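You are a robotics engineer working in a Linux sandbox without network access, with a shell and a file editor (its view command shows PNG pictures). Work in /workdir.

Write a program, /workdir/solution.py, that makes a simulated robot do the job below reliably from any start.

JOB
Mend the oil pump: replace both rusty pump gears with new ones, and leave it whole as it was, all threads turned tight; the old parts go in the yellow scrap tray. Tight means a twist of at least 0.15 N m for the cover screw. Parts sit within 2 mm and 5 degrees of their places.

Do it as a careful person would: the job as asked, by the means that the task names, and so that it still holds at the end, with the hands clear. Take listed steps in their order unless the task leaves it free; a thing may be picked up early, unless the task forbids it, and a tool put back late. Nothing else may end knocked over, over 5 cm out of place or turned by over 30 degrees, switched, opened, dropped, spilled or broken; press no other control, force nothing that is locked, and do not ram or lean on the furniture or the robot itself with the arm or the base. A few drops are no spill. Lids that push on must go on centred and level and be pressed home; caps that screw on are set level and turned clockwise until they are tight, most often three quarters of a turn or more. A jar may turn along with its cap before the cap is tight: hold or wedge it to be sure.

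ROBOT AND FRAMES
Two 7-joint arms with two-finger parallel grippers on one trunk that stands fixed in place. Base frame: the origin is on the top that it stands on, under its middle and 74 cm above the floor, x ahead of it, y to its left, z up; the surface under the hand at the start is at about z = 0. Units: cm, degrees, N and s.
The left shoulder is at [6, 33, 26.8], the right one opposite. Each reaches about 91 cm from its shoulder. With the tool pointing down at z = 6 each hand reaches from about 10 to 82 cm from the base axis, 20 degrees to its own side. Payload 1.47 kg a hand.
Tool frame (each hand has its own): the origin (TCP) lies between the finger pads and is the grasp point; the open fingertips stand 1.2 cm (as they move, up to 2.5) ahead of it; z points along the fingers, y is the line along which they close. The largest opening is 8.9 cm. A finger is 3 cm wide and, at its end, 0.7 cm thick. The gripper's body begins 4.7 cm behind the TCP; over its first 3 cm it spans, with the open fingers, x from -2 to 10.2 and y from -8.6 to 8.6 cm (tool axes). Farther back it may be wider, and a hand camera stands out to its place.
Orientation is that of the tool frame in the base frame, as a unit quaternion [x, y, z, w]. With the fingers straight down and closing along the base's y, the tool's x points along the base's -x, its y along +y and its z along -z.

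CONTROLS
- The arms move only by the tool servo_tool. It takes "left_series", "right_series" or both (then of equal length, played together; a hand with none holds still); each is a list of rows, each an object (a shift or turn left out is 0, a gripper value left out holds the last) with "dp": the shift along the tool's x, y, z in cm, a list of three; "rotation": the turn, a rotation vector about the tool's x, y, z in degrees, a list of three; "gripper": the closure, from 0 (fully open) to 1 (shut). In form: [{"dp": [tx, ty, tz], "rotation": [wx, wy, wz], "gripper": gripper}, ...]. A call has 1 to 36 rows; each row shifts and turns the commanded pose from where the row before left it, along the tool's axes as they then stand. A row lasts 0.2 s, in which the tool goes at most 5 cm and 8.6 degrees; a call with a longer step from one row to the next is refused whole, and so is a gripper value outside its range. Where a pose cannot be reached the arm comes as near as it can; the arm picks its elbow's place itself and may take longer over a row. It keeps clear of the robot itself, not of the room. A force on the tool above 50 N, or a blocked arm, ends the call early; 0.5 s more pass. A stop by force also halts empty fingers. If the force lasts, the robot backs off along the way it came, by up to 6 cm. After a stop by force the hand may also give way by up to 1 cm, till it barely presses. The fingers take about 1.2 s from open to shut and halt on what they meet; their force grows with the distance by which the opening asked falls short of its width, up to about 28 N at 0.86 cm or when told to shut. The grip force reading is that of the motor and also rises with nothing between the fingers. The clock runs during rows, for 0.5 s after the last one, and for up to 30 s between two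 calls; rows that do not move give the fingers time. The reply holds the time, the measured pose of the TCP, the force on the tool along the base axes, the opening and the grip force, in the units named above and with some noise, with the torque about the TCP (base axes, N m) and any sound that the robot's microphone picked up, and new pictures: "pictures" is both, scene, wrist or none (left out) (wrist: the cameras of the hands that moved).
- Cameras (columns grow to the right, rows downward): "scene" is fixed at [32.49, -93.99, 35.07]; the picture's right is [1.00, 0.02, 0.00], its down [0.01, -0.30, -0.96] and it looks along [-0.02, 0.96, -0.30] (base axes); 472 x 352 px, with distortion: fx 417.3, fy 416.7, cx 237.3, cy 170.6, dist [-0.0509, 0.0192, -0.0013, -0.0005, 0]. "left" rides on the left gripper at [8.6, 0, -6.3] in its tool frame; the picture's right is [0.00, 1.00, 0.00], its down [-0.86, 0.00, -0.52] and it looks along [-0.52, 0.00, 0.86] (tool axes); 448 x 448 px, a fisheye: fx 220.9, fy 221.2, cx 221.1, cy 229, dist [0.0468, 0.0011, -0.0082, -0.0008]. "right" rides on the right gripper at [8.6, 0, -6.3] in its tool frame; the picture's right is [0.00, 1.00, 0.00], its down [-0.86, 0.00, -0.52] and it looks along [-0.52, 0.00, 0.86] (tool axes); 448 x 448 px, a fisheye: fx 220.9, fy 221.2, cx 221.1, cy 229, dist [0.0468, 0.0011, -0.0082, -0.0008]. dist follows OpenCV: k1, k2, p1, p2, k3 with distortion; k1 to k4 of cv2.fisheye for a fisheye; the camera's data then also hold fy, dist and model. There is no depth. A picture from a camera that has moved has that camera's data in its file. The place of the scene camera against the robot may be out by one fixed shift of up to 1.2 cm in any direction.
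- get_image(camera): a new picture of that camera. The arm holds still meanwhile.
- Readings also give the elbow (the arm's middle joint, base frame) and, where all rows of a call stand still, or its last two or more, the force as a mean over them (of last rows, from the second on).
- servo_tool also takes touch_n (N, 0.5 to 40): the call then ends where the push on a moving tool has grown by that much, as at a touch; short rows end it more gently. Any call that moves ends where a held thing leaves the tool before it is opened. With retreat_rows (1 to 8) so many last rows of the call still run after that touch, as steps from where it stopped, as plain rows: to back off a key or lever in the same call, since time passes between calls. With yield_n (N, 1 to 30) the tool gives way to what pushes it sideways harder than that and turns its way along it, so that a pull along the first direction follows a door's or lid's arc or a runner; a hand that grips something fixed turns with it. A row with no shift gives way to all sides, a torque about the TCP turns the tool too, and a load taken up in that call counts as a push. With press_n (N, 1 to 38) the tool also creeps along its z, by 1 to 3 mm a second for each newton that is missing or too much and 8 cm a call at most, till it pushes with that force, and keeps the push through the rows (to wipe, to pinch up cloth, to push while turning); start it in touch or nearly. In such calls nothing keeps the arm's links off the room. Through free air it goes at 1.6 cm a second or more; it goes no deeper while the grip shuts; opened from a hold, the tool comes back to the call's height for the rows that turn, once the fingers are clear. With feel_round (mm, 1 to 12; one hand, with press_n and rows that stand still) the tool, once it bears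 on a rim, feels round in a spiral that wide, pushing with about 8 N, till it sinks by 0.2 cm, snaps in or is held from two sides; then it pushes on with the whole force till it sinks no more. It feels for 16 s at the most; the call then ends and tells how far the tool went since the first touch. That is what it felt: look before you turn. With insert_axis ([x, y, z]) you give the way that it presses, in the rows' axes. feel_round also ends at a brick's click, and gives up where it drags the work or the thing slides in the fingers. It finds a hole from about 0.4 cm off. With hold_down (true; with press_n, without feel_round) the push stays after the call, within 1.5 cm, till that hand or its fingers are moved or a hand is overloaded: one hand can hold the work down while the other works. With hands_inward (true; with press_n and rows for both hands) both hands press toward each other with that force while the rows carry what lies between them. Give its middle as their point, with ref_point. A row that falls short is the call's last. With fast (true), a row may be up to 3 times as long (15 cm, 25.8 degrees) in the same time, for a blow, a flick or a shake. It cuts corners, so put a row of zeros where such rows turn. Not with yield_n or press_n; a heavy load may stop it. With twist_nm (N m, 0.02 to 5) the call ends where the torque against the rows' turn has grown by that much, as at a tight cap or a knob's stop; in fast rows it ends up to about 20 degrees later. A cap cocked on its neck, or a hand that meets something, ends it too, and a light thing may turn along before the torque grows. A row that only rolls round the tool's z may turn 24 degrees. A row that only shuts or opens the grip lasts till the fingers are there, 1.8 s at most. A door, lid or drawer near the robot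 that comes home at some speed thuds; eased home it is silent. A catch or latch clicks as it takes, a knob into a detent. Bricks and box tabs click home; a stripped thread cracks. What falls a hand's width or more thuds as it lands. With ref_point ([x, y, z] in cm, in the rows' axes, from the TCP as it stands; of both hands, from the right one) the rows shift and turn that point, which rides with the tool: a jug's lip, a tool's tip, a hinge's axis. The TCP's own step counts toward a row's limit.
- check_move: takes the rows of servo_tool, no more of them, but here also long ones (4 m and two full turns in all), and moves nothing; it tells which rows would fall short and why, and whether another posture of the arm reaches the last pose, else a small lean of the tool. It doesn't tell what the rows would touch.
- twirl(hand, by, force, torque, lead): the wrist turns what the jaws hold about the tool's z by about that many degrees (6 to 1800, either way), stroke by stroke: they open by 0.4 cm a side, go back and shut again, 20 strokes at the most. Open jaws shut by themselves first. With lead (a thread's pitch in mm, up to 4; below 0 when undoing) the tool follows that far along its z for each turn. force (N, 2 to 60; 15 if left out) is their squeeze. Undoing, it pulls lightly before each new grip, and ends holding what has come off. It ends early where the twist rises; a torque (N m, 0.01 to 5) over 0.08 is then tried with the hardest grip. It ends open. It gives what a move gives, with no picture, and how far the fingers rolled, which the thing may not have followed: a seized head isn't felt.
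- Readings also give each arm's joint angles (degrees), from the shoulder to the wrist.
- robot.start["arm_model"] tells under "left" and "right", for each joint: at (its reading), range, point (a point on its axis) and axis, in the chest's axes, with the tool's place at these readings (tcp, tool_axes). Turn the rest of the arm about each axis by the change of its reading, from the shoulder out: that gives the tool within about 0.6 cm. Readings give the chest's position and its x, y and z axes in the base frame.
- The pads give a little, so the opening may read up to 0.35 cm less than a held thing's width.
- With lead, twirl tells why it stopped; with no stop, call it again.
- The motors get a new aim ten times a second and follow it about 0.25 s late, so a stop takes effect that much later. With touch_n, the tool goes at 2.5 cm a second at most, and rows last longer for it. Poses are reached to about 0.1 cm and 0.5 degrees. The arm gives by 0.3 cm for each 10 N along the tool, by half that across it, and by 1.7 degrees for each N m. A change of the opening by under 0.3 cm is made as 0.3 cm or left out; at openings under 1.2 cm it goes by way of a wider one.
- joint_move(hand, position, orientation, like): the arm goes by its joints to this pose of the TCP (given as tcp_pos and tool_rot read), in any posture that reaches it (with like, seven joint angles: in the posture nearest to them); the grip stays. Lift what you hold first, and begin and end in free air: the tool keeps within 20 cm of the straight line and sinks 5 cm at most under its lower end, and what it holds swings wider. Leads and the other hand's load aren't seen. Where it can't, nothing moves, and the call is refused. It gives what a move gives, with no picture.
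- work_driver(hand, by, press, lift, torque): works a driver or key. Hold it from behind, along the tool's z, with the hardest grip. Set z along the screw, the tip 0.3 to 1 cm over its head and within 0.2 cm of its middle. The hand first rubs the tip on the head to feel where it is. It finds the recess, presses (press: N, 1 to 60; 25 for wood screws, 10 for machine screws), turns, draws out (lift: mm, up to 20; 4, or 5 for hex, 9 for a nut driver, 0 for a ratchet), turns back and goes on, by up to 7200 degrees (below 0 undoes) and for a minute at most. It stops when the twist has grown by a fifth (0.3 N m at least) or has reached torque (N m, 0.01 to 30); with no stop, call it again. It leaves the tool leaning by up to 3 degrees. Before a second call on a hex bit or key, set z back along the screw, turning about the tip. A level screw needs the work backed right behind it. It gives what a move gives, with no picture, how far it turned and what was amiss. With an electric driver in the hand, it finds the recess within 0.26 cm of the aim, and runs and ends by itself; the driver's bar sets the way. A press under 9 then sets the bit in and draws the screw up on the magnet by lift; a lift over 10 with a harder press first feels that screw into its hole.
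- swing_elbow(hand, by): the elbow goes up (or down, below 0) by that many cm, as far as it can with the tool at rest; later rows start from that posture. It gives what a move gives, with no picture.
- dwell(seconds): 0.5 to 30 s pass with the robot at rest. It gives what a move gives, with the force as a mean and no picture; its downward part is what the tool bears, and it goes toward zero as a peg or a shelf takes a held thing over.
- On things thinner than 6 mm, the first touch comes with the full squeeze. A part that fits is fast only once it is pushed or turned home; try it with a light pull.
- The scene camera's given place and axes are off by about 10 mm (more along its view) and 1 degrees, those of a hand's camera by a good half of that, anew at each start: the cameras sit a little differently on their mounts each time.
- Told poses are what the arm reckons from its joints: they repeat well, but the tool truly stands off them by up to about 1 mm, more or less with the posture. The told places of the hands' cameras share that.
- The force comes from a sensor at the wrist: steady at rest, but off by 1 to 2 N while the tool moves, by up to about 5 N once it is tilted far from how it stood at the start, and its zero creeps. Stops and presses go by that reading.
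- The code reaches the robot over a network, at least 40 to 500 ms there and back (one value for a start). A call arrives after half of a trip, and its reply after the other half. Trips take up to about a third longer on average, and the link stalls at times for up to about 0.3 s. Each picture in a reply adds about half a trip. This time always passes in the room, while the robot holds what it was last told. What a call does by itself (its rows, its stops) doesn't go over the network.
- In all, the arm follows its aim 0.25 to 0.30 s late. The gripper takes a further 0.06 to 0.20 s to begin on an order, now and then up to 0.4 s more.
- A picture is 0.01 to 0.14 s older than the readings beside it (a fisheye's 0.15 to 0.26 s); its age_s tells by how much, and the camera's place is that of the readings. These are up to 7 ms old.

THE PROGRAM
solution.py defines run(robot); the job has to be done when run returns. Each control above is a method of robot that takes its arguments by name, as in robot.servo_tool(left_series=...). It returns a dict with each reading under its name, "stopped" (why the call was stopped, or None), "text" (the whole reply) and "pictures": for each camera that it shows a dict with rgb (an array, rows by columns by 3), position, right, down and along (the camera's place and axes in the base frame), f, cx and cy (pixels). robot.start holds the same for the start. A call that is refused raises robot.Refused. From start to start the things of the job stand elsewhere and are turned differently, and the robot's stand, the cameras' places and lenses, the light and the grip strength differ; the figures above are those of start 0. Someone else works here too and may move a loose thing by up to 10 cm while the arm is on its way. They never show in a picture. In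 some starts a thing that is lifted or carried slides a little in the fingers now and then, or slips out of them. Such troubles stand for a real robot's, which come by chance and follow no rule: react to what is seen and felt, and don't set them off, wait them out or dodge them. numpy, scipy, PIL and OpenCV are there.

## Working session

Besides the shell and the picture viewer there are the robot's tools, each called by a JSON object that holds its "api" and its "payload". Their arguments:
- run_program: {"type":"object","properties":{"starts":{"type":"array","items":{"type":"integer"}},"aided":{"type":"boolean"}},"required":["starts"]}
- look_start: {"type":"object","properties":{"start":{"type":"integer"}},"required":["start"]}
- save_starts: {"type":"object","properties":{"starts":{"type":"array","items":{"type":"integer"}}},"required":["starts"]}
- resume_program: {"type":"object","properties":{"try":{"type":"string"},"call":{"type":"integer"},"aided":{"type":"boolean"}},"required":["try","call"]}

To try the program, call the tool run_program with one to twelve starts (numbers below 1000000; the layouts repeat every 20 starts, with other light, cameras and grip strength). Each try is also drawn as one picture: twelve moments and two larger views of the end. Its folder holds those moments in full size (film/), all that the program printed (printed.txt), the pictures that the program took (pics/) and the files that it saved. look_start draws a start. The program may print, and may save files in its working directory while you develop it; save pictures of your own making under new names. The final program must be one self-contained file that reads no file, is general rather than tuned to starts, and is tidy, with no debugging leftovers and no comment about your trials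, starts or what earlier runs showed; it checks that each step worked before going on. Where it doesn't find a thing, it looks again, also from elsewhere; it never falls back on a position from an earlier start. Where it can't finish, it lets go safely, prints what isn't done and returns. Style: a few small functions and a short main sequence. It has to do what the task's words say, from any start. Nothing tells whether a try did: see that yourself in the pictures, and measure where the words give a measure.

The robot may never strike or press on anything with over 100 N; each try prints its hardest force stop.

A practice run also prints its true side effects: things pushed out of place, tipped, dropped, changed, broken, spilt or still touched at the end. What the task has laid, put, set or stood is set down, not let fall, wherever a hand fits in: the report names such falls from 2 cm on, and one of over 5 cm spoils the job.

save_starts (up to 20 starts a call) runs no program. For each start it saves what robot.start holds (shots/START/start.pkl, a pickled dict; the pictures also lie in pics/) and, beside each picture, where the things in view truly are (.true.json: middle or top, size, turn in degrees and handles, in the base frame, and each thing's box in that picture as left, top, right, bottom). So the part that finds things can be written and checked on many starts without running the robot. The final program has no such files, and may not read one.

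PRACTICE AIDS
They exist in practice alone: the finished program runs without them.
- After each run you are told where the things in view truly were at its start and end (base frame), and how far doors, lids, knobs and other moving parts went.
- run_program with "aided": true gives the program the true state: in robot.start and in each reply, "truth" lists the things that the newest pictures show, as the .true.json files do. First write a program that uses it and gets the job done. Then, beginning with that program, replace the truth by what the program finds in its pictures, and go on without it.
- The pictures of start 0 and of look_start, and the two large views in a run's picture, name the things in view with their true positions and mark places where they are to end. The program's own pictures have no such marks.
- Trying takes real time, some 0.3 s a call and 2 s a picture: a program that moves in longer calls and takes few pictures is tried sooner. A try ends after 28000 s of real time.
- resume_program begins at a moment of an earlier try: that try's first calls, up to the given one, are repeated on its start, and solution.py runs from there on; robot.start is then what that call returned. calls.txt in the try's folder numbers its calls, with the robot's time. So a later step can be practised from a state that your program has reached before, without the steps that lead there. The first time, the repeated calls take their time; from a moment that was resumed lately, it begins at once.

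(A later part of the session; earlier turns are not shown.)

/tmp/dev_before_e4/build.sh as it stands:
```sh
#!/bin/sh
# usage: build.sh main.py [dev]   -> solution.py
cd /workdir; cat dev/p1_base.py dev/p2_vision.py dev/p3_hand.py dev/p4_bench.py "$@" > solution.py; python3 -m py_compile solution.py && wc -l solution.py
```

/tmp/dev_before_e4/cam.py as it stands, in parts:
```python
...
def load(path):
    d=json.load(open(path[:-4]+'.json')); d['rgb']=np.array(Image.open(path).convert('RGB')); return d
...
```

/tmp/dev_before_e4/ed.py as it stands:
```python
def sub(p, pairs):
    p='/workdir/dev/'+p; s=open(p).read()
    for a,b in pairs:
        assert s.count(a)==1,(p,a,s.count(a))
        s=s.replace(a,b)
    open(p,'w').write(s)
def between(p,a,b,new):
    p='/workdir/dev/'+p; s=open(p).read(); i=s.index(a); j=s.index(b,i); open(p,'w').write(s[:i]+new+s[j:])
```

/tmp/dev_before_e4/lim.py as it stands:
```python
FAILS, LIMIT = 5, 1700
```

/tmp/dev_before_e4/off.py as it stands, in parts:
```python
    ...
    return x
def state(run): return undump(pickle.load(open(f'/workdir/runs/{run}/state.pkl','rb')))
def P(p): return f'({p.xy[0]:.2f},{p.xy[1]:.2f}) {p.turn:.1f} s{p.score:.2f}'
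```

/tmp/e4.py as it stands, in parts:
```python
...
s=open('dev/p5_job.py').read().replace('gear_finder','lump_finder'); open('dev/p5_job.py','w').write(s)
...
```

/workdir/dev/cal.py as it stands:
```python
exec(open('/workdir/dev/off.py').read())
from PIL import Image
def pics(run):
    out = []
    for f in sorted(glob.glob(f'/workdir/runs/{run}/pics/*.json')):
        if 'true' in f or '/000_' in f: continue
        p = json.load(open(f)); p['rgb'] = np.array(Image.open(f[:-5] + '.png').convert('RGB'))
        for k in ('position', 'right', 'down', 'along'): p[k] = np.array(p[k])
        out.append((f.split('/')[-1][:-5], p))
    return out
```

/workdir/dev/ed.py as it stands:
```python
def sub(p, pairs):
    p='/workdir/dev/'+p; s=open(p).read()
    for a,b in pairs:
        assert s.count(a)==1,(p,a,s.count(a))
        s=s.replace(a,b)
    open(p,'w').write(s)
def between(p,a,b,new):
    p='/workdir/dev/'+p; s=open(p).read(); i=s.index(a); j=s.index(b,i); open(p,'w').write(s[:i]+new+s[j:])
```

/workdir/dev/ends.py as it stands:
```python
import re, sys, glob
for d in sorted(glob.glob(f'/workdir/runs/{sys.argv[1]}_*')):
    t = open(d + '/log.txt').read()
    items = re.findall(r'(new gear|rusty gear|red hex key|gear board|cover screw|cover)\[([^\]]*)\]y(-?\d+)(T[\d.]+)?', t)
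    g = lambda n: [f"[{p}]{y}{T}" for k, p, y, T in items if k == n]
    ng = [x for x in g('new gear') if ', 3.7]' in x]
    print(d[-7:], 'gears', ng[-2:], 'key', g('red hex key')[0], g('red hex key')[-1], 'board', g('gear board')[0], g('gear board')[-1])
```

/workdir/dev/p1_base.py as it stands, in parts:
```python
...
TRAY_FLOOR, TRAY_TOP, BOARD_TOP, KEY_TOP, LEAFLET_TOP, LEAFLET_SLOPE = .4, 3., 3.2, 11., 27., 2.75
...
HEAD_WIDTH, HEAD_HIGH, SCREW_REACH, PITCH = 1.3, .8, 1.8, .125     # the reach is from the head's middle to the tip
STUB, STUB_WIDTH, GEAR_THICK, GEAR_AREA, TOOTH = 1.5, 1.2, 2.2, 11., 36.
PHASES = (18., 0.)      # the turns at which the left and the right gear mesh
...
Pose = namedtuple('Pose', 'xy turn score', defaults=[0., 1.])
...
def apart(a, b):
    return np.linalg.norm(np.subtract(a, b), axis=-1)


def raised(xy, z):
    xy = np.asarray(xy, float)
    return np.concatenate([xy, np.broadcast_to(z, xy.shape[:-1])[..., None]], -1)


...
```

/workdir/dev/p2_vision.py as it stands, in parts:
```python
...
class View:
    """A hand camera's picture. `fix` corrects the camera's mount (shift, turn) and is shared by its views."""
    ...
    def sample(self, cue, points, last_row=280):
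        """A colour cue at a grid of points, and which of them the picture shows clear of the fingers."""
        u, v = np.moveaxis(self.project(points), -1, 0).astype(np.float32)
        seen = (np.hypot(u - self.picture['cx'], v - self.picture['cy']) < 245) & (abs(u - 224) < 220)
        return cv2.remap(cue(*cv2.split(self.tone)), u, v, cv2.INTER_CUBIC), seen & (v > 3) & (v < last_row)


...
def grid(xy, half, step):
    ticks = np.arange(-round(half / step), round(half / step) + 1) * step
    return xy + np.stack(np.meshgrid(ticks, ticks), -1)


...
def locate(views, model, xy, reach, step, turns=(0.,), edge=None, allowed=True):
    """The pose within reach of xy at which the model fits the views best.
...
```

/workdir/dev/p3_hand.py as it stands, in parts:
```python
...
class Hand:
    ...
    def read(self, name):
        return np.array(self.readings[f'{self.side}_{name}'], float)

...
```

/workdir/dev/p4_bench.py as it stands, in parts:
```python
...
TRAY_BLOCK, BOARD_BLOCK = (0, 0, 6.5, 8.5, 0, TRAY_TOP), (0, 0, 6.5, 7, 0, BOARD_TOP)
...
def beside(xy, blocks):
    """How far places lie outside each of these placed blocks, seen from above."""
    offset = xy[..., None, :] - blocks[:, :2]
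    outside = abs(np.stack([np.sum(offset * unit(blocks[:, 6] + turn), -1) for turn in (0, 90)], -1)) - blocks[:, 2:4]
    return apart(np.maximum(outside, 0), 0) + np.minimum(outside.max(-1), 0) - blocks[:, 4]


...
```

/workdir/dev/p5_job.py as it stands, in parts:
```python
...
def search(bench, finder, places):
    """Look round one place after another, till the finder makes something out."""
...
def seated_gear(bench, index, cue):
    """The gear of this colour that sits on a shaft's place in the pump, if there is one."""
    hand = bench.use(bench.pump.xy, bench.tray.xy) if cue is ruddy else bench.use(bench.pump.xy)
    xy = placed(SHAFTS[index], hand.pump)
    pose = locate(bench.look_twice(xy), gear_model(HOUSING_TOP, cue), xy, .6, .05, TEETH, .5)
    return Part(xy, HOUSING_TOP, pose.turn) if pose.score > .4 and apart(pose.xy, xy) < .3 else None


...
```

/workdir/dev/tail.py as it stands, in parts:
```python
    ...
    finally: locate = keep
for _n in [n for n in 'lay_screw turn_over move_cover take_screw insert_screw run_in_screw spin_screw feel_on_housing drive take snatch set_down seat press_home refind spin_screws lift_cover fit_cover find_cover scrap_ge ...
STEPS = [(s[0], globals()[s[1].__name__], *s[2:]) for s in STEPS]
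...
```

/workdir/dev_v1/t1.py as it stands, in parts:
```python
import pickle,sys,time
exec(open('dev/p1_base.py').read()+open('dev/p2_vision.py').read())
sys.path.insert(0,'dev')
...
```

```bash
cd /workdir; python3 dev/ends.py 041 | sed -e 's/board.*//' ; for s in 0 2 9 16 56 81 87 123 124 125 128 130; do grep -q "no recess\|freely\|twist_nm" runs/041_start$s/log.txt || continue; echo "== $s"; grep -hE "work_|twist_nm|> tighten|> take BY_HANDLE" runs/041_start$s/log.txt | sed -e 's/^ *\([0-9]*\)\.[0-9] #\([0-9]*\) */\2 /' -e "s/work_ . 0 {[^}]*}/W/" -e "s/servo . 20 {[^}]*}/T/" -e 's/ w [0-9.]* F \[[^]]*\]//' -e 's/J7.*Q \[[^]]*\]//' -e 's/> tighten_screw/S/' -e 's/stopped: the twist has grown/TW/' -e 's/Tz [-0-9.]* *//' | grep -v " T \[" | cut -c1-130 | tr '\n' '|'; echo; done | cut -c1-1300
```

```text
_start0 gears ['[27.2, -10.2, 3.7]125', '[27.2, -13.8, 3.7]144'] key [24.7, 15.6, 5.7]-63 [24.5, 15.5, 5.7]-63 
tart123 gears ['[22.2, 14.8, 3.7]-162', '[22.2, 11.2, 3.7]-72'] key [35.0, 33.1, 5.7]-128 [34.9, 33.0, 5.7]-128 
tart124 gears ['[27.2, -13.8, 3.7]108', '[27.2, -13.8, 3.7]109'] key [24.6, 10.8, 5.7]-111 [24.5, 10.8, 5.7]-111 
tart125 gears ['[27.2, -13.8, 3.7]2', '[27.2, -10.2, 3.7]18T180'] key [43.2, 5.1, 5.7]-106 [43.2, 5.1, 5.7]-106 
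tart128 gears ['[27.2, -20.2, 3.7]-163', '[27.2, -23.8, 3.7]109'] key [34.8, -3.6, 5.7]-84 [35.0, -3.1, 5.7]-84T3 
tart130 gears ['[27.2, -20.2, 3.7]17', '[27.2, -23.8, 3.7]-108'] key [41.7, -0.7, 5.7]-90 [41.7, -0.5, 5.7]-90T3 
start16 gears ['[27.2, -18.8, 3.7]144', '[27.2, -18.8, 3.7]143'] key [43.4, -1.1, 5.7]-117 [43.5, -1.0, 5.7]-117T2 
_start2 gears ['[27.2, 29.8, 3.7]-126', '[27.2, 26.2, 3.7]-145'] key [25.2, 48.0, 5.7]-62 [25.3, 48.0, 5.7]-62 
start56 gears ['[27.2, -18.8, 3.7]144', '[27.2, -18.8, 3.7]145'] key [43.4, -1.1, 5.7]-117 [43.4, -1.1, 5.7]-117 
start81 gears ['[22.2, 11.2, 3.7]1', '[22.2, 14.8, 3.7]-89'] key [43.1, 31.1, 5.7]-93 [42.8, 31.1, 5.7]-93T2 
start87 gears ['[22.2, -20.2, 3.7]162', '[22.2, -23.8, 3.7]144T180'] key [23.3, 3.8, 5.7]-61 [23.4, 3.8, 5.7]-61 
_start9 gears ['[27.2, 9.8, 3.7]-54', '[27.2, 6.2, 3.7]-107'] key [39.2, 26.7, 5.7]-101 [39.1, 26.8, 5.7]-101 
== 0
467 S  0|491 W [30.20,-15.03,18.14] h114.7 turned: 61.0|500 W [29.67,-14.75,17.78] h118.5 turned: 626.0|509 W [30.77,-15.07,17.42] h-76.9 turned: 5.0 / TW|510 S  1|515 W [23.73,-8.77,17.43] h-84.5 turned: 5.0 / TW|
== 87
448 S  0|472 W [25.58,-25.48,17.48] h162.1 turned: 0.0 / stopped: the bit has found no recess|480 W [26.11,-25.51,18.24] h246.1 turned: 0.0 / stopped: the bit has found no recess|490 W [25.79,-24.94,17.74] h172.5 turned: 4.0 / TW|491 S  1|496 W [18.74,-18.76,17.75] h112.7 turned: 20.0 / TW|
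```

```bash
cd /workdir && cat > dev/margins.py <<'EOF'
import re, glob, sys, collections, numpy as np
M = collections.defaultdict(list)
for d in [d for p in sys.argv[1:] for d in sorted(glob.glob(f'/workdir/runs/{p}_*'))]:
    L = open(d + '/log.txt').read().split('\n'); tag = d[-12:].split('/')[-1].replace('_start', 's')
    for i, l in enumerate(L):
        sc = re.search(r',(-?[\d.]+)\)$', l)
        if '= calibrate' in l: M['calibrate'].append((float(sc[1]), tag))
        elif '= locate' in l and sc:
            m = re.search(r'M\(([\d.]+),(\w+)\) \[.*?\] ([\d.]+) ', l); nxt = L[i + 1]
            if not m: continue
            key = f'{m[2]}@{m[1]} r{m[3]}'
            if '< seated_gear' in nxt: key += ' none' if 'None' in nxt else ' found'
            elif '< inspect' in nxt: key += ' none' if 'None' in nxt else ' found'
            elif key.startswith('steel@3.7 r0.40'): key += ' not upright'
            elif key.startswith(('grey', 'steel@2', 'steel@3.7 r3', 'black')) and m[3] != '0.60': continue
            M[key].append((float(sc[1]), tag))
for k, v in sorted(M.items()):
    v.sort(); f = lambda w: ' '.join(f'{s:.2f}({t})' for s, t in w)
    print(f'{k:28s} n={len(v):3d} low {f(v[:3])} | high {f(v[-2:])}')
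EOF
python3 dev/margins.py 037 040 041
```

```text
calibrate                    n= 51 low 16.00(037s22) 17.00(037s35) 18.00(040s75) | high 27.00(041s81) 27.00(041s9)
grey@0.9 r0.60               n= 40 low 0.53(040s74) 0.59(040s62) 0.63(037s30) | high 0.75(041s16) 0.75(041s87)
grey@4.1 r0.60               n=  5 low 0.18(037s30) 0.18(040s78) 0.18(041s0) | high 0.19(040s80) 0.19(041s130)
grey@5.7 r0.60               n=  5 low 0.42(037s30) 0.45(040s80) 0.46(040s78) | high 0.47(041s130) 0.48(041s0)
red@11.0 r1                  n= 37 low 0.90(040s62) 0.91(037s32) 0.92(037s35) | high 0.94(041s87) 0.95(040s107)
red@11.0 r12                 n= 73 low 0.95(040s74) 0.95(040s79) 0.95(041s128) | high 0.97(041s87) 0.97(041s87)
ruddy@4.8 r0.60 found        n= 72 low 0.49(040s74) 0.50(041s56) 0.51(037s27) | high 0.61(041s2) 0.62(041s9)
ruddy@4.8 r0.60 none         n=  1 low 0.15(037s32) | high 0.15(037s32)
steel@2.1 r3 found           n= 17 low 0.10(040s76) 0.10(041s87) 0.12(037s27) | high 0.51(037s22) 0.52(041s125)
steel@2.1 r3 none            n=  5 low 0.12(037s27) 0.13(037s27) 0.15(037s27) | high 0.24(037s22) 0.24(037s27)
steel@3.7 r0.40 found        n= 90 low 0.78(040s62) 0.81(041s2) 0.81(041s56) | high 0.90(040s76) 0.91(037s34)
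steel@3.7 r0.40 not upright  n= 22 low 0.12(037s27) 0.12(037s27) 0.13(037s27) | high 0.38(041s9) 0.46(037s22)
steel@4.8 r0.60 found        n= 82 low 0.59(040s74) 0.59(040s75) 0.60(037s37) | high 0.69(040s78) 0.69(041s81)
steel@4.8 r0.60 none         n= 80 low 0.11(037s32) 0.11(041s0) 0.12(040s75) | high 0.21(040s80) 0.21(041s0)
yellow@3.0 r12               n=145 low 0.87(037s32) 0.87(040s78) 0.88(037s20) | high 0.94(041s87) 0.94(041s9)
yellow@3.0 r3                n=  4 low 0.96(037s28) 0.97(037s34) 0.97(040s74) | high 0.97(040s74) 0.97(041s128)
```

```bash
cd /workdir && cat > /tmp/m2.py <<'EOF'
exec(open('/workdir/dev/off.py').read())
import re
cov, area = [], []
for d in [d for p in ('037', '040', '041') for d in sorted(glob.glob(f'/workdir/runs/{p}_*'))]:
    L = open(d + '/log.txt').read().split('\n'); tag = d.split('/')[-1].replace('_start', 's'); grp = []
    for l in L:
        m = re.search(r'= locate.*M\(([\d.]+),grey\) \[.*?\] (12|0.60) .*,(-?[\d.]+)\)$', l)
        if m and m[2] == '12': grp.append((float(m[3]), m[1]))
        elif m: s = sorted(grp)[::-1]; cov.append((s[0][0], s[0][1], s[1][0], tag)); grp = []
    S = pickle.load(open(d + '/state.pkl', 'rb'))
    trays = [(int(re.search(r'#(\d+)', l)[1]), [float(x) for x in re.findall(r'-?[\d.]+', l.split('P(')[1])]) for l, n in zip(L, range(len(L))) if '< refind P' in l and any('< count_scrap' in x for x in L[n:n + 9])]
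    for n, side, ctx, (_, pic, fix) in S['views']:
        if ctx.endswith('count_scrap'):
            t = [t for k, t in trays if k < n][-1]; tray = Pose(np.array(t[:2]), t[2]); cells = grid(tray.xy, 11, .1)
            inside = beside(cells, np.array([(*tray.xy, *TRAY_BLOCK[2:], tray.turn)]))[..., 0] < -.6
            shown, _ = View(pic, fix).sample(yellow, raised(cells, TRAY_TOP))
            area.append((np.sum(shown[inside] < .5) * .01 / GEAR_AREA, tag))
cov.sort(); print(' '.join(f'{a:.2f}@{b}/{c:.2f}({t})' for a, b, c, t in cov[:16]), '... max', cov[-1])
for k in (0, 1, 2):
    v = sorted(a for a in area if round(a[0]) == k); print(k, len(v), [f'{a:.2f} {t}' for a, t in v[:2] + v[-3:]])
EOF
python3 /tmp/m2.py
```

```text
0.35@4.1/0.21(040s80) 0.35@4.1/0.22(040s78) 0.35@4.1/0.22(041s0) 0.36@4.1/0.21(037s30) 0.37@4.1/0.21(041s130) 0.65@5.7/0.23(037s30) 0.65@5.7/0.23(040s80) 0.68@5.7/0.25(040s78) 0.69@5.7/0.25(041s130) 0.70@5.7/0.26(041s0) 0.82@0.9/0.50(037s32) 0.82@0.9/0.50(041s9) 0.82@0.9/0.51(040s75) 0.83@0.9/0.49(040s74) 0.83@0.9/0.52(037s20) 0.83@0.9/0.52(037s39) ... max (0.9, '0.9', 0.56, '040s107')
0 37 ['0.00 037s25', '0.00 037s27', '0.00 040s74', '0.00 041s2', '0.01 041s9']
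1 72 ['0.80 040s62', '0.81 040s62', '1.09 037s32', '1.10 037s27', '1.15 037s32']
2 36 ['1.60 041s123', '1.60 040s62', '1.94 041s16', '1.94 041s56', '2.03 037s32']
```

```bash
cd /workdir && cat > /tmp/e12.py <<'EOF'
exec(open('/workdir/dev/ed.py').read())
sub('p1_base.py', [("1.5, 1.2, 2.2, 11., 36.", "1.5, 1.2, 2.2, 10., 36.")])
sub('p5_job.py', [("if pose.score > .4 and apart(pose.xy, xy) < .3", "if pose.score > .35 and apart(pose.xy, xy) < .3")])
EOF
python3 /tmp/e12.py
for r in 037_start30 040_start78 040_start80 041_start130 037_start34 040_start79 040_start74 037_start28; do echo "== $r"; grep -m1 -A6 "> take BY_RIDGE" runs/$r/log.txt | grep "servo" | tail -3 | sed -e 's/^ *[0-9.]* #[0-9]* *servo//' -e 's/J7.*Q \[[^]]*\]//' -e 's/stopped in row \([0-9]*\).*/STOP\1/' -e "s/{'touch_n': \([0-9]*\)}/t\1/" | tr '\n' '|'; echo; done
```

```text
== 037_start30

== 040_start78

== 040_start80

== 041_start130

== 037_start34

== 040_start79

== 040_start74

== 037_start28
```

```bash
cd /workdir && for r in 037_start30 040_start78 040_start80 041_start130 037_start34 040_start79 040_start74 037_start28; do echo "== $r"; grep -a -m1 -A7 "> take *BY_RIDGE" runs/$r/log.txt | grep -a "servo" | sed -n '2,5p' | sed -e 's/^ *[0-9.]* #[0-9]* *servo//' -e 's/J7.*Q \[[^]]*\]//' -e 's/stopped in row \([0-9]*\).*/STOP\1/' -e "s/{'touch_n': \([0-9]*\)}/t\1/" | tr '\n' '|'; echo; done
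```

```text
== 037_start30
 r 29 t3 [27.21,-21.94,8.25] h-89.6 w 3.55 F [0.60,-0.60,0.50] Tz -0.01  STOP17| r 1  [27.23,-21.94,8.32] h-90.0 w 2.11 F [0.80,0.70,2.00] Tz -0.22  | r 7 t14 [27.19,-21.97,8.32] h-89.6 w 2.11 F [-0.40,0.60,0.80] Tz -0.01  STOP5| r 7 t3 [27.19,-21.97,8.32] h-89.6 w 2.11 F [0.60,0.10,0.10] Tz -0.03  STOP4|
== 040_start78
 r 29 t3 [27.16,-11.96,8.22] h-89.8 w 3.56 F [0.40,-0.20,1.00] Tz -0.01  STOP19| r 1  [27.21,-11.96,8.29] h270.0 w 2.08 F [2.90,-0.50,1.80] Tz -0.16  | r 7 t14 [27.18,-11.98,8.28] h-89.8 w 2.08 F [0.50,0.00,0.00] Tz -0.02  STOP5| r 7 t3 [27.18,-11.96,8.28] h270.0 w 2.08 F [0.40,0.20,0.30] Tz -0.06  STOP4|
== 040_start80
 r 29 t3 [27.23,-12.02,8.26] h269.9 w 3.55 F [-0.10,0.00,0.70] Tz -0.01  STOP18| r 1  [27.25,-12.00,8.32] h270.0 w 2.08 F [0.50,-0.20,1.90] Tz -0.06  | r 7 t14 [27.19,-12.04,8.32] h269.9 w 2.08 F [0.10,0.10,-0.10] Tz 0.02  STOP5| r 7 t3 [27.23,-12.03,8.32] h270.0 w 2.08 F [0.50,0.30,-0.20] Tz 0.08  STOP4|
== 041_start130
 r 29 t3 [27.20,-22.02,8.21] h269.8 w 3.64 F [-0.50,0.00,0.80] Tz 0.02  STOP18| r 1  [27.23,-21.99,8.29] h269.8 w 2.09 F [-0.10,0.00,2.70] Tz 0.07  | r 7 t14 [27.22,-22.00,8.29] h269.8 w 2.09 F [0.40,0.20,0.50] Tz 0.10  STOP4| r 7 t3 [27.23,-21.99,8.29] h269.9 w 2.09 F [0.20,0.60,0.50] Tz -0.08  STOP4|
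== 037_start34
 r 29 t3 [27.22,-21.96,8.19] h270.0 w 3.64 F [-0.30,0.20,0.50] Tz 0.00  STOP18| r 1  [27.19,-21.95,8.26] h270.0 w 2.08 F [-1.50,0.40,2.50] Tz 0.00  | r 7 t14 [27.16,-22.03,10.99] h269.9 w 2.08 F [-0.30,0.10,-2.10] Tz -0.01  |
== 040_start79
 r 29 t3 [22.17,-7.15,8.11] h90.1 w 3.59 F [-0.20,0.30,0.40] Tz 0.00  STOP18| r 1  [22.15,-7.14,8.19] h89.9 w 2.07 F [-1.60,0.00,2.30] Tz -0.07  | r 7 t14 [22.09,-7.16,10.93] h90.5 w 2.07 F [-0.20,0.20,-1.90] Tz 0.00  |
== 040_start74
 r 29 t3 [27.23,-21.96,8.14] h-89.0 w 3.69 F [-0.20,0.00,0.30] Tz 0.01  STOP18| r 1  [27.17,-21.94,8.22] h-89.0 w 2.13 F [-0.50,0.60,1.80] Tz -0.03  | r 7 t14 [27.13,-21.94,10.99] h-88.9 w 2.13 F [-0.20,0.00,-1.90] Tz -0.01  |
== 037_start28
 r 29 t3 [27.22,-21.94,8.22] h-89.4 w 3.56 F [-0.20,-0.40,0.00] Tz 0.00  STOP18| r 1  [27.20,-21.98,8.29] h-89.8 w 2.07 F [-1.20,0.60,1.80] Tz -0.26  | r 7 t14 [27.21,-22.00,11.00] h-89.4 w 2.07 F [0.10,-0.50,-2.30] Tz -0.02  |
```

```bash
cd /workdir && dev/build.sh dev/p5_job.py dev/lim.py dev/tail.py
```

```text
1595 solution.py
```

{"api": "run_program", "payload": {"starts": [200,201,202,203,204,205,206,207,208,209,210,211]}}

```text
start 200: the program ran to its end; ended at 965 s after 437 calls; force stops 0; side effects: none; picture: runs/042_start200/film.png
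truly, at the start (base frame, cm): new pump gear middle [19.2, 23.3, 2.6], turned 179.0 degrees; new pump gear middle [19.8, -0.7, 2.6], turned 132.0 degrees; pump cover middle [27.2, -12.0, 6.1], turned -90.0 degrees; cover screw middle [23.7, -8.9, 5.4], turned -90.0 degrees; cover screw middle [30.7, -15.1, 5.4], turned -90.0 degrees; yellow scrap tray top [28.1, -35.9, 0.4], turned -52.0 degrees; leaflet middle [58.1, -21.6, 13.3], turned -71.0 degrees; yellow scrap tray middle [28.1, -35.9, 1.5], turned -52.0 degrees; red hex key middle [24.7, 15.6, 5.7], turned -63.0 degrees
truly, at the end (base frame, cm): new pump gear middle [27.2, -13.8, 3.7], turned 145.0 degrees; new pump gear middle [27.2, -10.2, 3.7], turned 124.0 degrees; pump cover middle [27.2, -12.0, 6.1], turned -90.0 degrees; cover screw middle [23.7, -8.9, 5.4], turned 123.0 degrees; cover screw middle [30.7, -15.1, 5.4], turned 122.0 degrees; rusty pump gear middle [26.1, -33.0, 3.0], turned -133.0 degrees; rusty pump gear middle [30.3, -38.5, 3.0], turned -117.0 degrees; yellow scrap tray top [28.1, -35.9, 0.4], turned -52.0 degrees; gudgeon pin middle [27.7, -102.0, 3.8], turned -90.0 degrees; pin board middle [30.5, -102.0, 2.4], turned -90.0 degrees; connecting rod middle [36.0, -113.0, 8.0], turned -90.0 degrees
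t 964.9 calls 437

start 201: the program ran to its end; ended at 942 s after 430 calls; force stops 0; side effects: none; picture: runs/042_start201/film.png
truly, at the start (base frame, cm): new pump gear middle [10.4, 17.2, 2.6], turned 26.0 degrees; new pump gear middle [35.3, 12.9, 2.6], turned -86.0 degrees; pump cover middle [22.2, 13.0, 6.1], turned -90.0 degrees; cover screw middle [18.7, 16.1, 5.4], turned -90.0 degrees; cover screw middle [25.7, 9.9, 5.4], turned -90.0 degrees; yellow scrap tray top [24.5, -14.5, 0.4], turned -98.0 degrees; red hex key middle [43.1, 31.1, 5.7], turned -93.0 degrees; leaflet middle [59.3, 16.2, 13.3], turned -87.0 degrees; gear board middle [38.9, 31.3, 1.6], turned -93.0 degrees; yellow scrap tray middle [24.5, -14.5, 1.5], turned -98.0 degrees
truly, at the end (base frame, cm): pump cover middle [22.2, 13.0, 6.1], turned -89.0 degrees; cover screw middle [18.7, 16.1, 5.4], turned 119.0 degrees; cover screw middle [25.7, 9.9, 5.4], turned 126.0 degrees; rusty pump gear middle [25.1, -11.0, 3.0], turned -108.0 degrees; rusty pump gear middle [24.2, -17.9, 3.0], turned -87.0 degrees; yellow scrap tray top [24.5, -14.5, 0.4], turned -98.0 degrees; connecting rod middle [31.0, -88.0, 8.0], turned -90.0 degrees; new piston middle [19.0, -90.5, 2.4], turned -66.0 degrees; gudgeon pin middle [22.7, -77.0, 3.8], turned -90.0 degrees; rod rack middle [31.0, -88.0, 5.1], turned -90.0 degrees; pin board middle [25.5, -77.0, 2.4], turned -90.0 degrees
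t 941.6 calls 430

start 202: the program ran to its end; ended at 798 s after 394 calls; force stops 0; side effects: none; picture: runs/042_start202/film.png
truly, at the start (base frame, cm): new pump gear middle [18.6, 29.2, 2.6], turned -150.0 degrees; new pump gear middle [27.5, 18.7, 2.6], turned -151.0 degrees; pump cover middle [27.2, 28.0, 6.1], turned -90.0 degrees; cover screw middle [23.7, 31.1, 5.4], turned -90.0 degrees; cover screw middle [30.7, 24.9, 5.4], turned -90.0 degrees; yellow scrap tray top [20.9, -5.4, 0.4], turned -118.0 degrees; red hex key middle [25.2, 48.0, 5.7], turned -62.0 degrees; leaflet middle [50.0, 35.6, 13.3], turned -93.0 degrees; gear board middle [21.5, 46.0, 1.6], turned -62.0 degrees; yellow scrap tray middle [20.9, -5.4, 1.5], turned -118.0 degrees
truly, at the end (base frame, cm): pump cover middle [27.1, 28.0, 6.1], turned -89.0 degrees; cover screw middle [23.7, 31.1, 5.4], turned 124.0 degrees; cover screw middle [30.7, 24.9, 5.4], turned 108.0 degrees; rusty pump gear middle [22.7, -2.3, 3.0], turned -152.0 degrees; rusty pump gear middle [19.2, -8.6, 3.0], turned -132.0 degrees; yellow scrap tray top [20.9, -5.4, 0.4], turned -118.0 degrees; connecting rod middle [36.0, -73.0, 8.0], turned -90.0 degrees; new piston middle [24.0, -75.5, 2.4], turned -66.0 degrees; rod rack middle [36.0, -73.0, 5.1], turned -90.0 degrees
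t 797.6 calls 394

start 203: the program ran to its end; ended at 843 s after 394 calls; force stops 0; side effects: none; picture: runs/042_start203/film.png
truly, at the start (base frame, cm): new pump gear middle [32.1, 8.2, 2.6], turned -170.0 degrees; new pump gear middle [12.8, 7.8, 2.6], turned -130.0 degrees; pump cover middle [22.2, 13.0, 6.1], turned -90.0 degrees; cover screw middle [18.7, 16.1, 5.4], turned -90.0 degrees; cover screw middle [25.7, 9.9, 5.4], turned -90.0 degrees; yellow scrap tray top [14.8, -14.8, 0.4], turned -115.0 degrees; leaflet middle [54.1, 5.2, 13.3], turned -94.0 degrees; red hex key middle [35.0, 33.1, 5.7], turned -128.0 degrees; gear board middle [31.7, 35.6, 1.6], turned -128.0 degrees
truly, at the end (base frame, cm): pump cover middle [22.2, 13.0, 6.1], turned -89.0 degrees; cover screw middle [18.7, 16.1, 5.4], turned 110.0 degrees; cover screw middle [25.7, 9.9, 5.4], turned 109.0 degrees; rusty pump gear middle [16.3, -11.5, 3.0], turned -93.0 degrees; rusty pump gear middle [13.3, -18.0, 3.0], turned -72.0 degrees; yellow scrap tray top [14.8, -14.8, 0.4], turned -115.0 degrees; connecting rod middle [31.0, -88.0, 8.0], turned -90.0 degrees; new piston middle [19.0, -90.5, 2.4], turned -66.0 degrees; gudgeon pin middle [22.7, -77.0, 3.8], turned -90.0 degrees; rod rack middle [31.0, -88.0, 5.1], turned -90.0 degrees; pin board middle [25.5, -77.0, 2.4], turned -90.0 degrees
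t 842.6 calls 394

start 204: the program ran to its end; ended at 688 s after 355 calls; force stops 0; side effects: none; picture: runs/042_start204/film.png
truly, at the start (base frame, cm): new pump gear middle [38.8, -7.2, 2.6], turned 97.0 degrees; new pump gear middle [32.1, -1.4, 2.6], turned 52.0 degrees; pump cover middle [27.2, -12.0, 6.1], turned -90.0 degrees; cover screw middle [23.7, -8.9, 5.4], turned -90.0 degrees; cover screw middle [30.7, -15.1, 5.4], turned -90.0 degrees; yellow scrap tray top [40.8, -42.1, 0.4], turned -109.0 degrees; red hex key middle [24.6, 10.8, 5.7], turned -111.0 degrees; leaflet middle [62.1, -22.5, 13.3], turned -89.0 degrees; gear board middle [20.6, 12.3, 1.6], turned -111.0 degrees; yellow scrap tray middle [40.8, -42.1, 1.5], turned -109.0 degrees
truly, at the end (base frame, cm): new pump gear middle [27.2, -13.8, 3.7], turned 109.0 degrees; new pump gear middle [27.2, -10.2, 3.7], turned 54.0 degrees; pump cover middle [27.2, -12.1, 6.1], turned -90.0 degrees; cover screw middle [23.7, -8.9, 5.4], turned 125.0 degrees; cover screw middle [30.7, -15.1, 5.4], turned 126.0 degrees; rusty pump gear middle [42.1, -38.8, 3.0], turned -167.0 degrees; rusty pump gear middle [39.8, -45.5, 3.0], turned -132.0 degrees; yellow scrap tray top [40.8, -42.1, 0.4], turned -109.0 degrees; gudgeon pin middle [27.7, -102.0, 3.8], turned -90.0 degrees; pin board middle [30.5, -102.0, 2.4], turned -90.0 degrees; connecting rod middle [36.0, -113.0, 8.0], turned -90.0 degrees
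t 688.1 calls 355

start 205: the program ran to its end; ended at 1038 s after 533 calls; force stops 0; side effects: none; picture: runs/042_start205/film.png
truly, at the start (base frame, cm): new pump gear middle [15.0, -0.3, 2.6], turned 42.0 degrees; new pump gear middle [30.2, 19.6, 2.6], turned 158.0 degrees; pump cover middle [27.2, -12.0, 6.1], turned -90.0 degrees; cover screw middle [23.7, -8.9, 5.4], turned -90.0 degrees; cover screw middle [30.7, -15.1, 5.4], turned -90.0 degrees; yellow scrap tray top [37.2, -35.8, 0.4], turned -67.0 degrees; red hex key middle [43.2, 5.1, 5.7], turned -106.0 degrees; leaflet middle [61.3, -8.6, 13.3], turned -89.0 degrees; yellow scrap tray middle [37.2, -35.8, 1.5], turned -67.0 degrees; gear board middle [39.2, 6.3, 1.6], turned -106.0 degrees
truly, at the end (base frame, cm): pump cover middle [27.2, -12.1, 6.1], turned -90.0 degrees; cover screw middle [23.7, -8.9, 5.4], turned 122.0 degrees; cover screw middle [30.7, -15.1, 5.4], turned 124.0 degrees; rusty pump gear middle [35.9, -32.6, 3.0], turned -139.0 degrees; rusty pump gear middle [38.5, -39.2, 3.0], turned -132.0 degrees; yellow scrap tray top [37.2, -35.8, 0.4], turned -67.0 degrees; gudgeon pin middle [27.7, -102.0, 3.8], turned -90.0 degrees; pin board middle [30.5, -102.0, 2.4], turned -90.0 degrees; connecting rod middle [36.0, -113.0, 8.0], turned -90.0 degrees
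fit_gear: the fingers did not get hold of a part
t 1038.2 calls 533

start 206: the program ran to its end; ended at 730 s after 383 calls; force stops 0; side effects: none; picture: runs/042_start206/film.png
truly, at the start (base frame, cm): new pump gear middle [6.7, 9.5, 2.6], turned 24.0 degrees; new pump gear middle [29.4, -0.6, 2.6], turned 6.0 degrees; pump cover middle [17.2, -12.0, 6.1], turned -90.0 degrees; cover screw middle [13.7, -8.9, 5.4], turned -90.0 degrees; cover screw middle [20.7, -15.1, 5.4], turned -90.0 degrees; yellow scrap tray top [30.0, -43.9, 0.4], turned -88.0 degrees; red hex key middle [31.5, 9.7, 5.7], turned -89.0 degrees; leaflet middle [56.8, -10.7, 13.3], turned -90.0 degrees; yellow scrap tray middle [30.0, -43.9, 1.5], turned -88.0 degrees; gear board middle [27.3, 9.6, 1.6], turned -89.0 degrees
truly, at the end (base frame, cm): new pump gear middle [17.2, -13.8, 3.7], turned 36.0 degrees; pump cover middle [17.2, -12.0, 6.1], turned -90.0 degrees; cover screw middle [13.7, -8.9, 5.4], turned 124.0 degrees; cover screw middle [20.7, -15.1, 5.4], turned 123.0 degrees; rusty pump gear middle [29.9, -40.4, 3.0], turned -168.0 degrees; rusty pump gear middle [30.0, -47.4, 3.0], turned -162.0 degrees; yellow scrap tray top [30.0, -43.9, 0.4], turned -88.0 degrees; gudgeon pin middle [17.7, -102.0, 3.8], turned -90.0 degrees; connecting rod middle [26.0, -113.0, 8.0], turned -90.0 degrees; pin board middle [20.5, -102.0, 2.4], turned -90.0 degrees; rod rack middle [26.0, -113.0, 5.1], turned -90.0 degrees
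t 730.4 calls 383

start 207: the program ran to its end; ended at 757 s after 368 calls; force stops 0; side effects: none; picture: runs/042_start207/film.png
truly, at the start (base frame, cm): new pump gear middle [27.1, -12.6, 2.6], turned 50.0 degrees; new pump gear middle [31.8, -27.9, 2.6], turned 125.0 degrees; pump cover middle [22.2, -22.0, 6.1], turned -90.0 degrees; cover screw middle [18.7, -18.9, 5.4], turned -90.0 degrees; cover screw middle [25.7, -25.1, 5.4], turned -90.0 degrees; yellow scrap tray top [31.8, -43.7, 0.4], turned -109.0 degrees; yellow scrap tray middle [31.8, -43.7, 1.5], turned -109.0 degrees; leaflet middle [57.3, -28.2, 13.3], turned -98.0 degrees; red hex key middle [23.3, 3.8, 5.7], turned -61.0 degrees; gear board middle [19.6, 1.7, 1.6], turned -61.0 degrees
truly, at the end (base frame, cm): new pump gear middle [22.2, -23.8, 3.7], turned 39.0 degrees; pump cover middle [22.2, -22.0, 6.1], turned -90.0 degrees; cover screw middle [18.7, -18.9, 5.4], turned 124.0 degrees; cover screw middle [25.7, -25.1, 5.4], turned 115.0 degrees; rusty pump gear middle [33.0, -40.3, 3.0], turned -138.0 degrees; rusty pump gear middle [30.7, -47.0, 3.0], turned -132.0 degrees; yellow scrap tray top [31.8, -43.7, 0.4], turned -109.0 degrees; gudgeon pin middle [22.7, -112.0, 3.8], turned -90.0 degrees
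t 757.1 calls 368

start 208: the program ran to its end; ended at 672 s after 365 calls; force stops 0; side effects: none; picture: runs/042_start208/film.png
truly, at the start (base frame, cm): new pump gear middle [37.1, -20.2, 2.6], turned -155.0 degrees; new pump gear middle [15.7, -5.6, 2.6], turned 161.0 degrees; pump cover middle [27.2, -22.0, 6.1], turned -90.0 degrees; cover screw middle [23.7, -18.9, 5.4], turned -90.0 degrees; cover screw middle [30.7, -25.1, 5.4], turned -90.0 degrees; yellow scrap tray top [19.4, -52.9, 0.4], turned -84.0 degrees; red hex key middle [34.8, -3.6, 5.7], turned -84.0 degrees; gear board middle [30.6, -4.1, 1.6], turned -84.0 degrees; leaflet middle [61.0, -22.5, 13.3], turned -84.0 degrees; yellow scrap tray middle [19.4, -52.9, 1.5], turned -84.0 degrees
truly, at the end (base frame, cm): new pump gear middle [27.2, -20.2, 3.7], turned -161.0 degrees; new pump gear middle [27.2, -23.8, 3.7], turned 108.0 degrees; pump cover middle [27.2, -22.0, 6.1], turned -89.0 degrees; cover screw middle [23.7, -18.9, 5.4], turned 114.0 degrees; gudgeon pin middle [27.7, -112.0, 3.8], turned -90.0 degrees
t 671.8 calls 365

start 209: the program ran to its end; ended at 1042 s after 548 calls; force stops 0; side effects: none; picture: runs/042_start209/film.png
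truly, at the start (base frame, cm): new pump gear middle [35.6, 17.4, 2.1], turned -53.0 degrees; new pump gear middle [26.5, 42.8, 2.6], turned 31.0 degrees; pump cover middle [27.2, 8.0, 6.1], turned -90.0 degrees; cover screw middle [23.7, 11.1, 5.4], turned -90.0 degrees; cover screw middle [30.7, 4.9, 5.4], turned -90.0 degrees; yellow scrap tray top [21.9, -21.3, 0.4], turned -120.0 degrees; red hex key middle [39.2, 26.7, 5.7], turned -101.0 degrees; gear board middle [35.1, 27.5, 1.6], turned -101.0 degrees; leaflet middle [64.5, 2.6, 13.3], turned -92.0 degrees; yellow scrap tray middle [21.9, -21.3, 1.5], turned -120.0 degrees
truly, at the end (base frame, cm): pump cover middle [27.1, 7.9, 6.1], turned -90.0 degrees; cover screw middle [23.7, 11.1, 5.4], turned 105.0 degrees; cover screw middle [30.7, 4.9, 5.4], turned 125.0 degrees; rusty pump gear middle [23.7, -18.2, 3.0], turned -108.0 degrees; rusty pump gear middle [20.2, -24.4, 3.0], turned -101.0 degrees; yellow scrap tray top [21.9, -21.3, 0.4], turned -120.0 degrees; connecting rod middle [36.0, -93.0, 8.0], turned -90.0 degrees; gudgeon pin middle [27.7, -82.0, 3.8], turned -90.0 degrees; new piston middle [24.0, -95.5, 2.4], turned -66.0 degrees; rod rack middle [36.0, -93.0, 5.1], turned -90.0 degrees; pin board middle [30.5, -82.0, 2.4], turned -90.0 degrees
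fit_gear: a part slipped out of the fingers
t 1042.2 calls 548

start 210: the program ran to its end; ended at 776 s after 361 calls; force stops 0; side effects: none; picture: runs/042_start210/film.png
truly, at the start (base frame, cm): new pump gear middle [19.5, -5.2, 2.6], turned -85.0 degrees; new pump gear middle [28.2, 9.7, 2.6], turned 64.0 degrees; pump cover middle [27.2, -22.0, 6.1], turned -90.0 degrees; cover screw middle [23.7, -18.9, 5.4], turned -90.0 degrees; cover screw middle [30.7, -25.1, 5.4], turned -90.0 degrees; yellow scrap tray top [28.4, -45.0, 0.4], turned -54.0 degrees; red hex key middle [41.7, -0.7, 5.7], turned -90.0 degrees; leaflet middle [57.3, -11.2, 13.3], turned -95.0 degrees; gear board middle [37.5, -0.7, 1.6], turned -90.0 degrees; yellow scrap tray middle [28.4, -45.0, 1.5], turned -54.0 degrees
truly, at the end (base frame, cm): new pump gear middle [27.2, -23.8, 3.7], turned -109.0 degrees; new pump gear middle [27.2, -20.2, 3.7], turned 18.0 degrees; pump cover middle [27.2, -22.0, 6.1], turned -89.0 degrees; cover screw middle [23.7, -18.9, 5.4], turned 130.0 degrees; cover screw middle [30.7, -25.1, 5.4], turned 115.0 degrees; rusty pump gear middle [26.4, -42.1, 3.0], turned -139.0 degrees; rusty pump gear middle [30.5, -47.7, 3.0], turned -133.0 degrees; gudgeon pin middle [27.7, -112.0, 3.8], turned -90.0 degrees
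t 775.6 calls 361

start 211: the program ran to its end; ended at 997 s after 568 calls; force stops 0; side effects: none; picture: runs/042_start211/film.png
truly, at the start (base frame, cm): new pump gear middle [26.2, 4.9, 2.2], turned -29.0 degrees; new pump gear middle [33.5, -12.3, 2.6], turned 78.0 degrees; pump cover middle [22.2, -12.0, 6.1], turned -90.0 degrees; cover screw middle [18.7, -8.9, 5.4], turned -90.0 degrees; cover screw middle [25.7, -15.1, 5.4], turned -90.0 degrees; yellow scrap tray top [31.6, -40.9, 0.4], turned -70.0 degrees; yellow scrap tray middle [31.6, -40.9, 1.5], turned -70.0 degrees; red hex key middle [25.4, 14.2, 5.7], turned -78.0 degrees; leaflet middle [52.8, -24.5, 13.3], turned -92.0 degrees; gear board middle [21.3, 13.3, 1.6], turned -78.0 degrees
truly, at the end (base frame, cm): new pump gear middle [22.2, -13.8, 3.7], turned 109.0 degrees; new pump gear middle [22.2, -10.2, 3.7], turned 90.0 degrees; pump cover middle [22.3, -12.0, 6.1], turned -90.0 degrees; cover screw middle [18.7, -8.9, 5.4], turned 121.0 degrees; cover screw middle [25.7, -15.1, 5.4], turned 87.0 degrees; rusty pump gear middle [30.5, -37.6, 3.0], turned -152.0 degrees; rusty pump gear middle [32.9, -44.3, 3.0], turned -82.0 degrees; gudgeon pin middle [22.7, -102.0, 3.8], turned -90.0 degrees; connecting rod middle [31.0, -113.0, 8.0], turned -90.0 degrees; pin board middle [25.5, -102.0, 2.4], turned -90.0 degrees; rod rack middle [31.0, -113.0, 5.1], turned -90.0 degrees
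fit_gear: a part slipped out of the fingers
t 997.1 calls 568
```

```bash
cd /workdir && ls && ls dev && cat dev/verify.py && cat dev/build.sh
```

```text
__pycache__
dev
dev_v1
pics
runs
shots
solution.py
start0
v
allT.pkl
build.sh
c1.py
cal.py
cam.py
covers.py
drops.py
e1.py
e10.py
e11.py
e2.py
e3.py
e4.py
e5.py
e6.py
e7.py
e8.py
e9.py
ed.py
ends.py
final_v1.py
finds.py
lg
lib0.py
lim.py
m_cover.py
m_job.py
m_key.py
m_post.py
m_screw.py
margins.py
mont.py
motion0.py
off.py
p1_base.py
p2_vision.py
p3_hand.py
p4_bench.py
p5_job.py
plan_plot.py
r1.py
r2.py
s1.py
screws.py
seats.py
sum
t1.py
t2.py
t3.py
t4.py
tail.py
verify.py
vm.py
x1.py
x2.py
x3.py
exec(open('/workdir/dev/cal.py').read())
import os
tiles = []
for d in sorted(glob.glob(f'/workdir/runs/{sys.argv[1]}_*'), key=lambda d: int(d.split('start')[1])):
    run = os.path.basename(d); n = int(run.split('start')[1])
    T = {t['name']: np.array(t['centre'][:2]) for t in ALLT[n % 20] if 'centre' in t}
    T.setdefault('yellow scrap tray', np.array({3: (14.8, -14.8), 9: (21.9, -21.3)}.get(n % 20, (0, 0))))
    ps = pics(run)[::-1]; C = T['pump cover']; col = []
    def pump_ok(v): return all(locate([v], gear_model(HOUSING_TOP), C + s, 1.3, .1, TEETH, .5).score > .42 for s in SHAFTS)
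    for xy, z, half, near, ok in ((C, HOUSING_TOP, 5.5, 9, pump_ok), (T['yellow scrap tray'], 3, 11, 14, lambda v: True), (T['red hex key'], 9, 9, 14, lambda v: True)):
        v = next((v for v in (View(p, np.zeros(6)) for _, p in ps if apart(p['position'][:2], xy) < near) if ok(v)), None)
        col.append(overlay(v, Model(z, half, None, []), Pose(xy), half, 150, False)[:150, :150] if v else np.zeros((150, 150, 3), np.uint8))
    t = np.ascontiguousarray(np.hstack(col)); cv2.putText(t, str(n), (2, 16), 0, .6, (255, 0, 0), 2); tiles.append(t)
tiles += [tiles[0] * 0] * (-len(tiles) % 3)
cv2.imwrite('/tmp/m.png', np.vstack([np.hstack(tiles[i:i + 3]) for i in range(0, len(tiles), 3)])[..., ::-1])
#!/bin/sh
# usage: build.sh main.py [dev]   -> solution.py
cd /workdir; cat dev/p1_base.py dev/p2_vision.py dev/p3_hand.py dev/p4_bench.py "$@" > solution.py; python3 -m py_compile solution.py && wc -l solution.py
```

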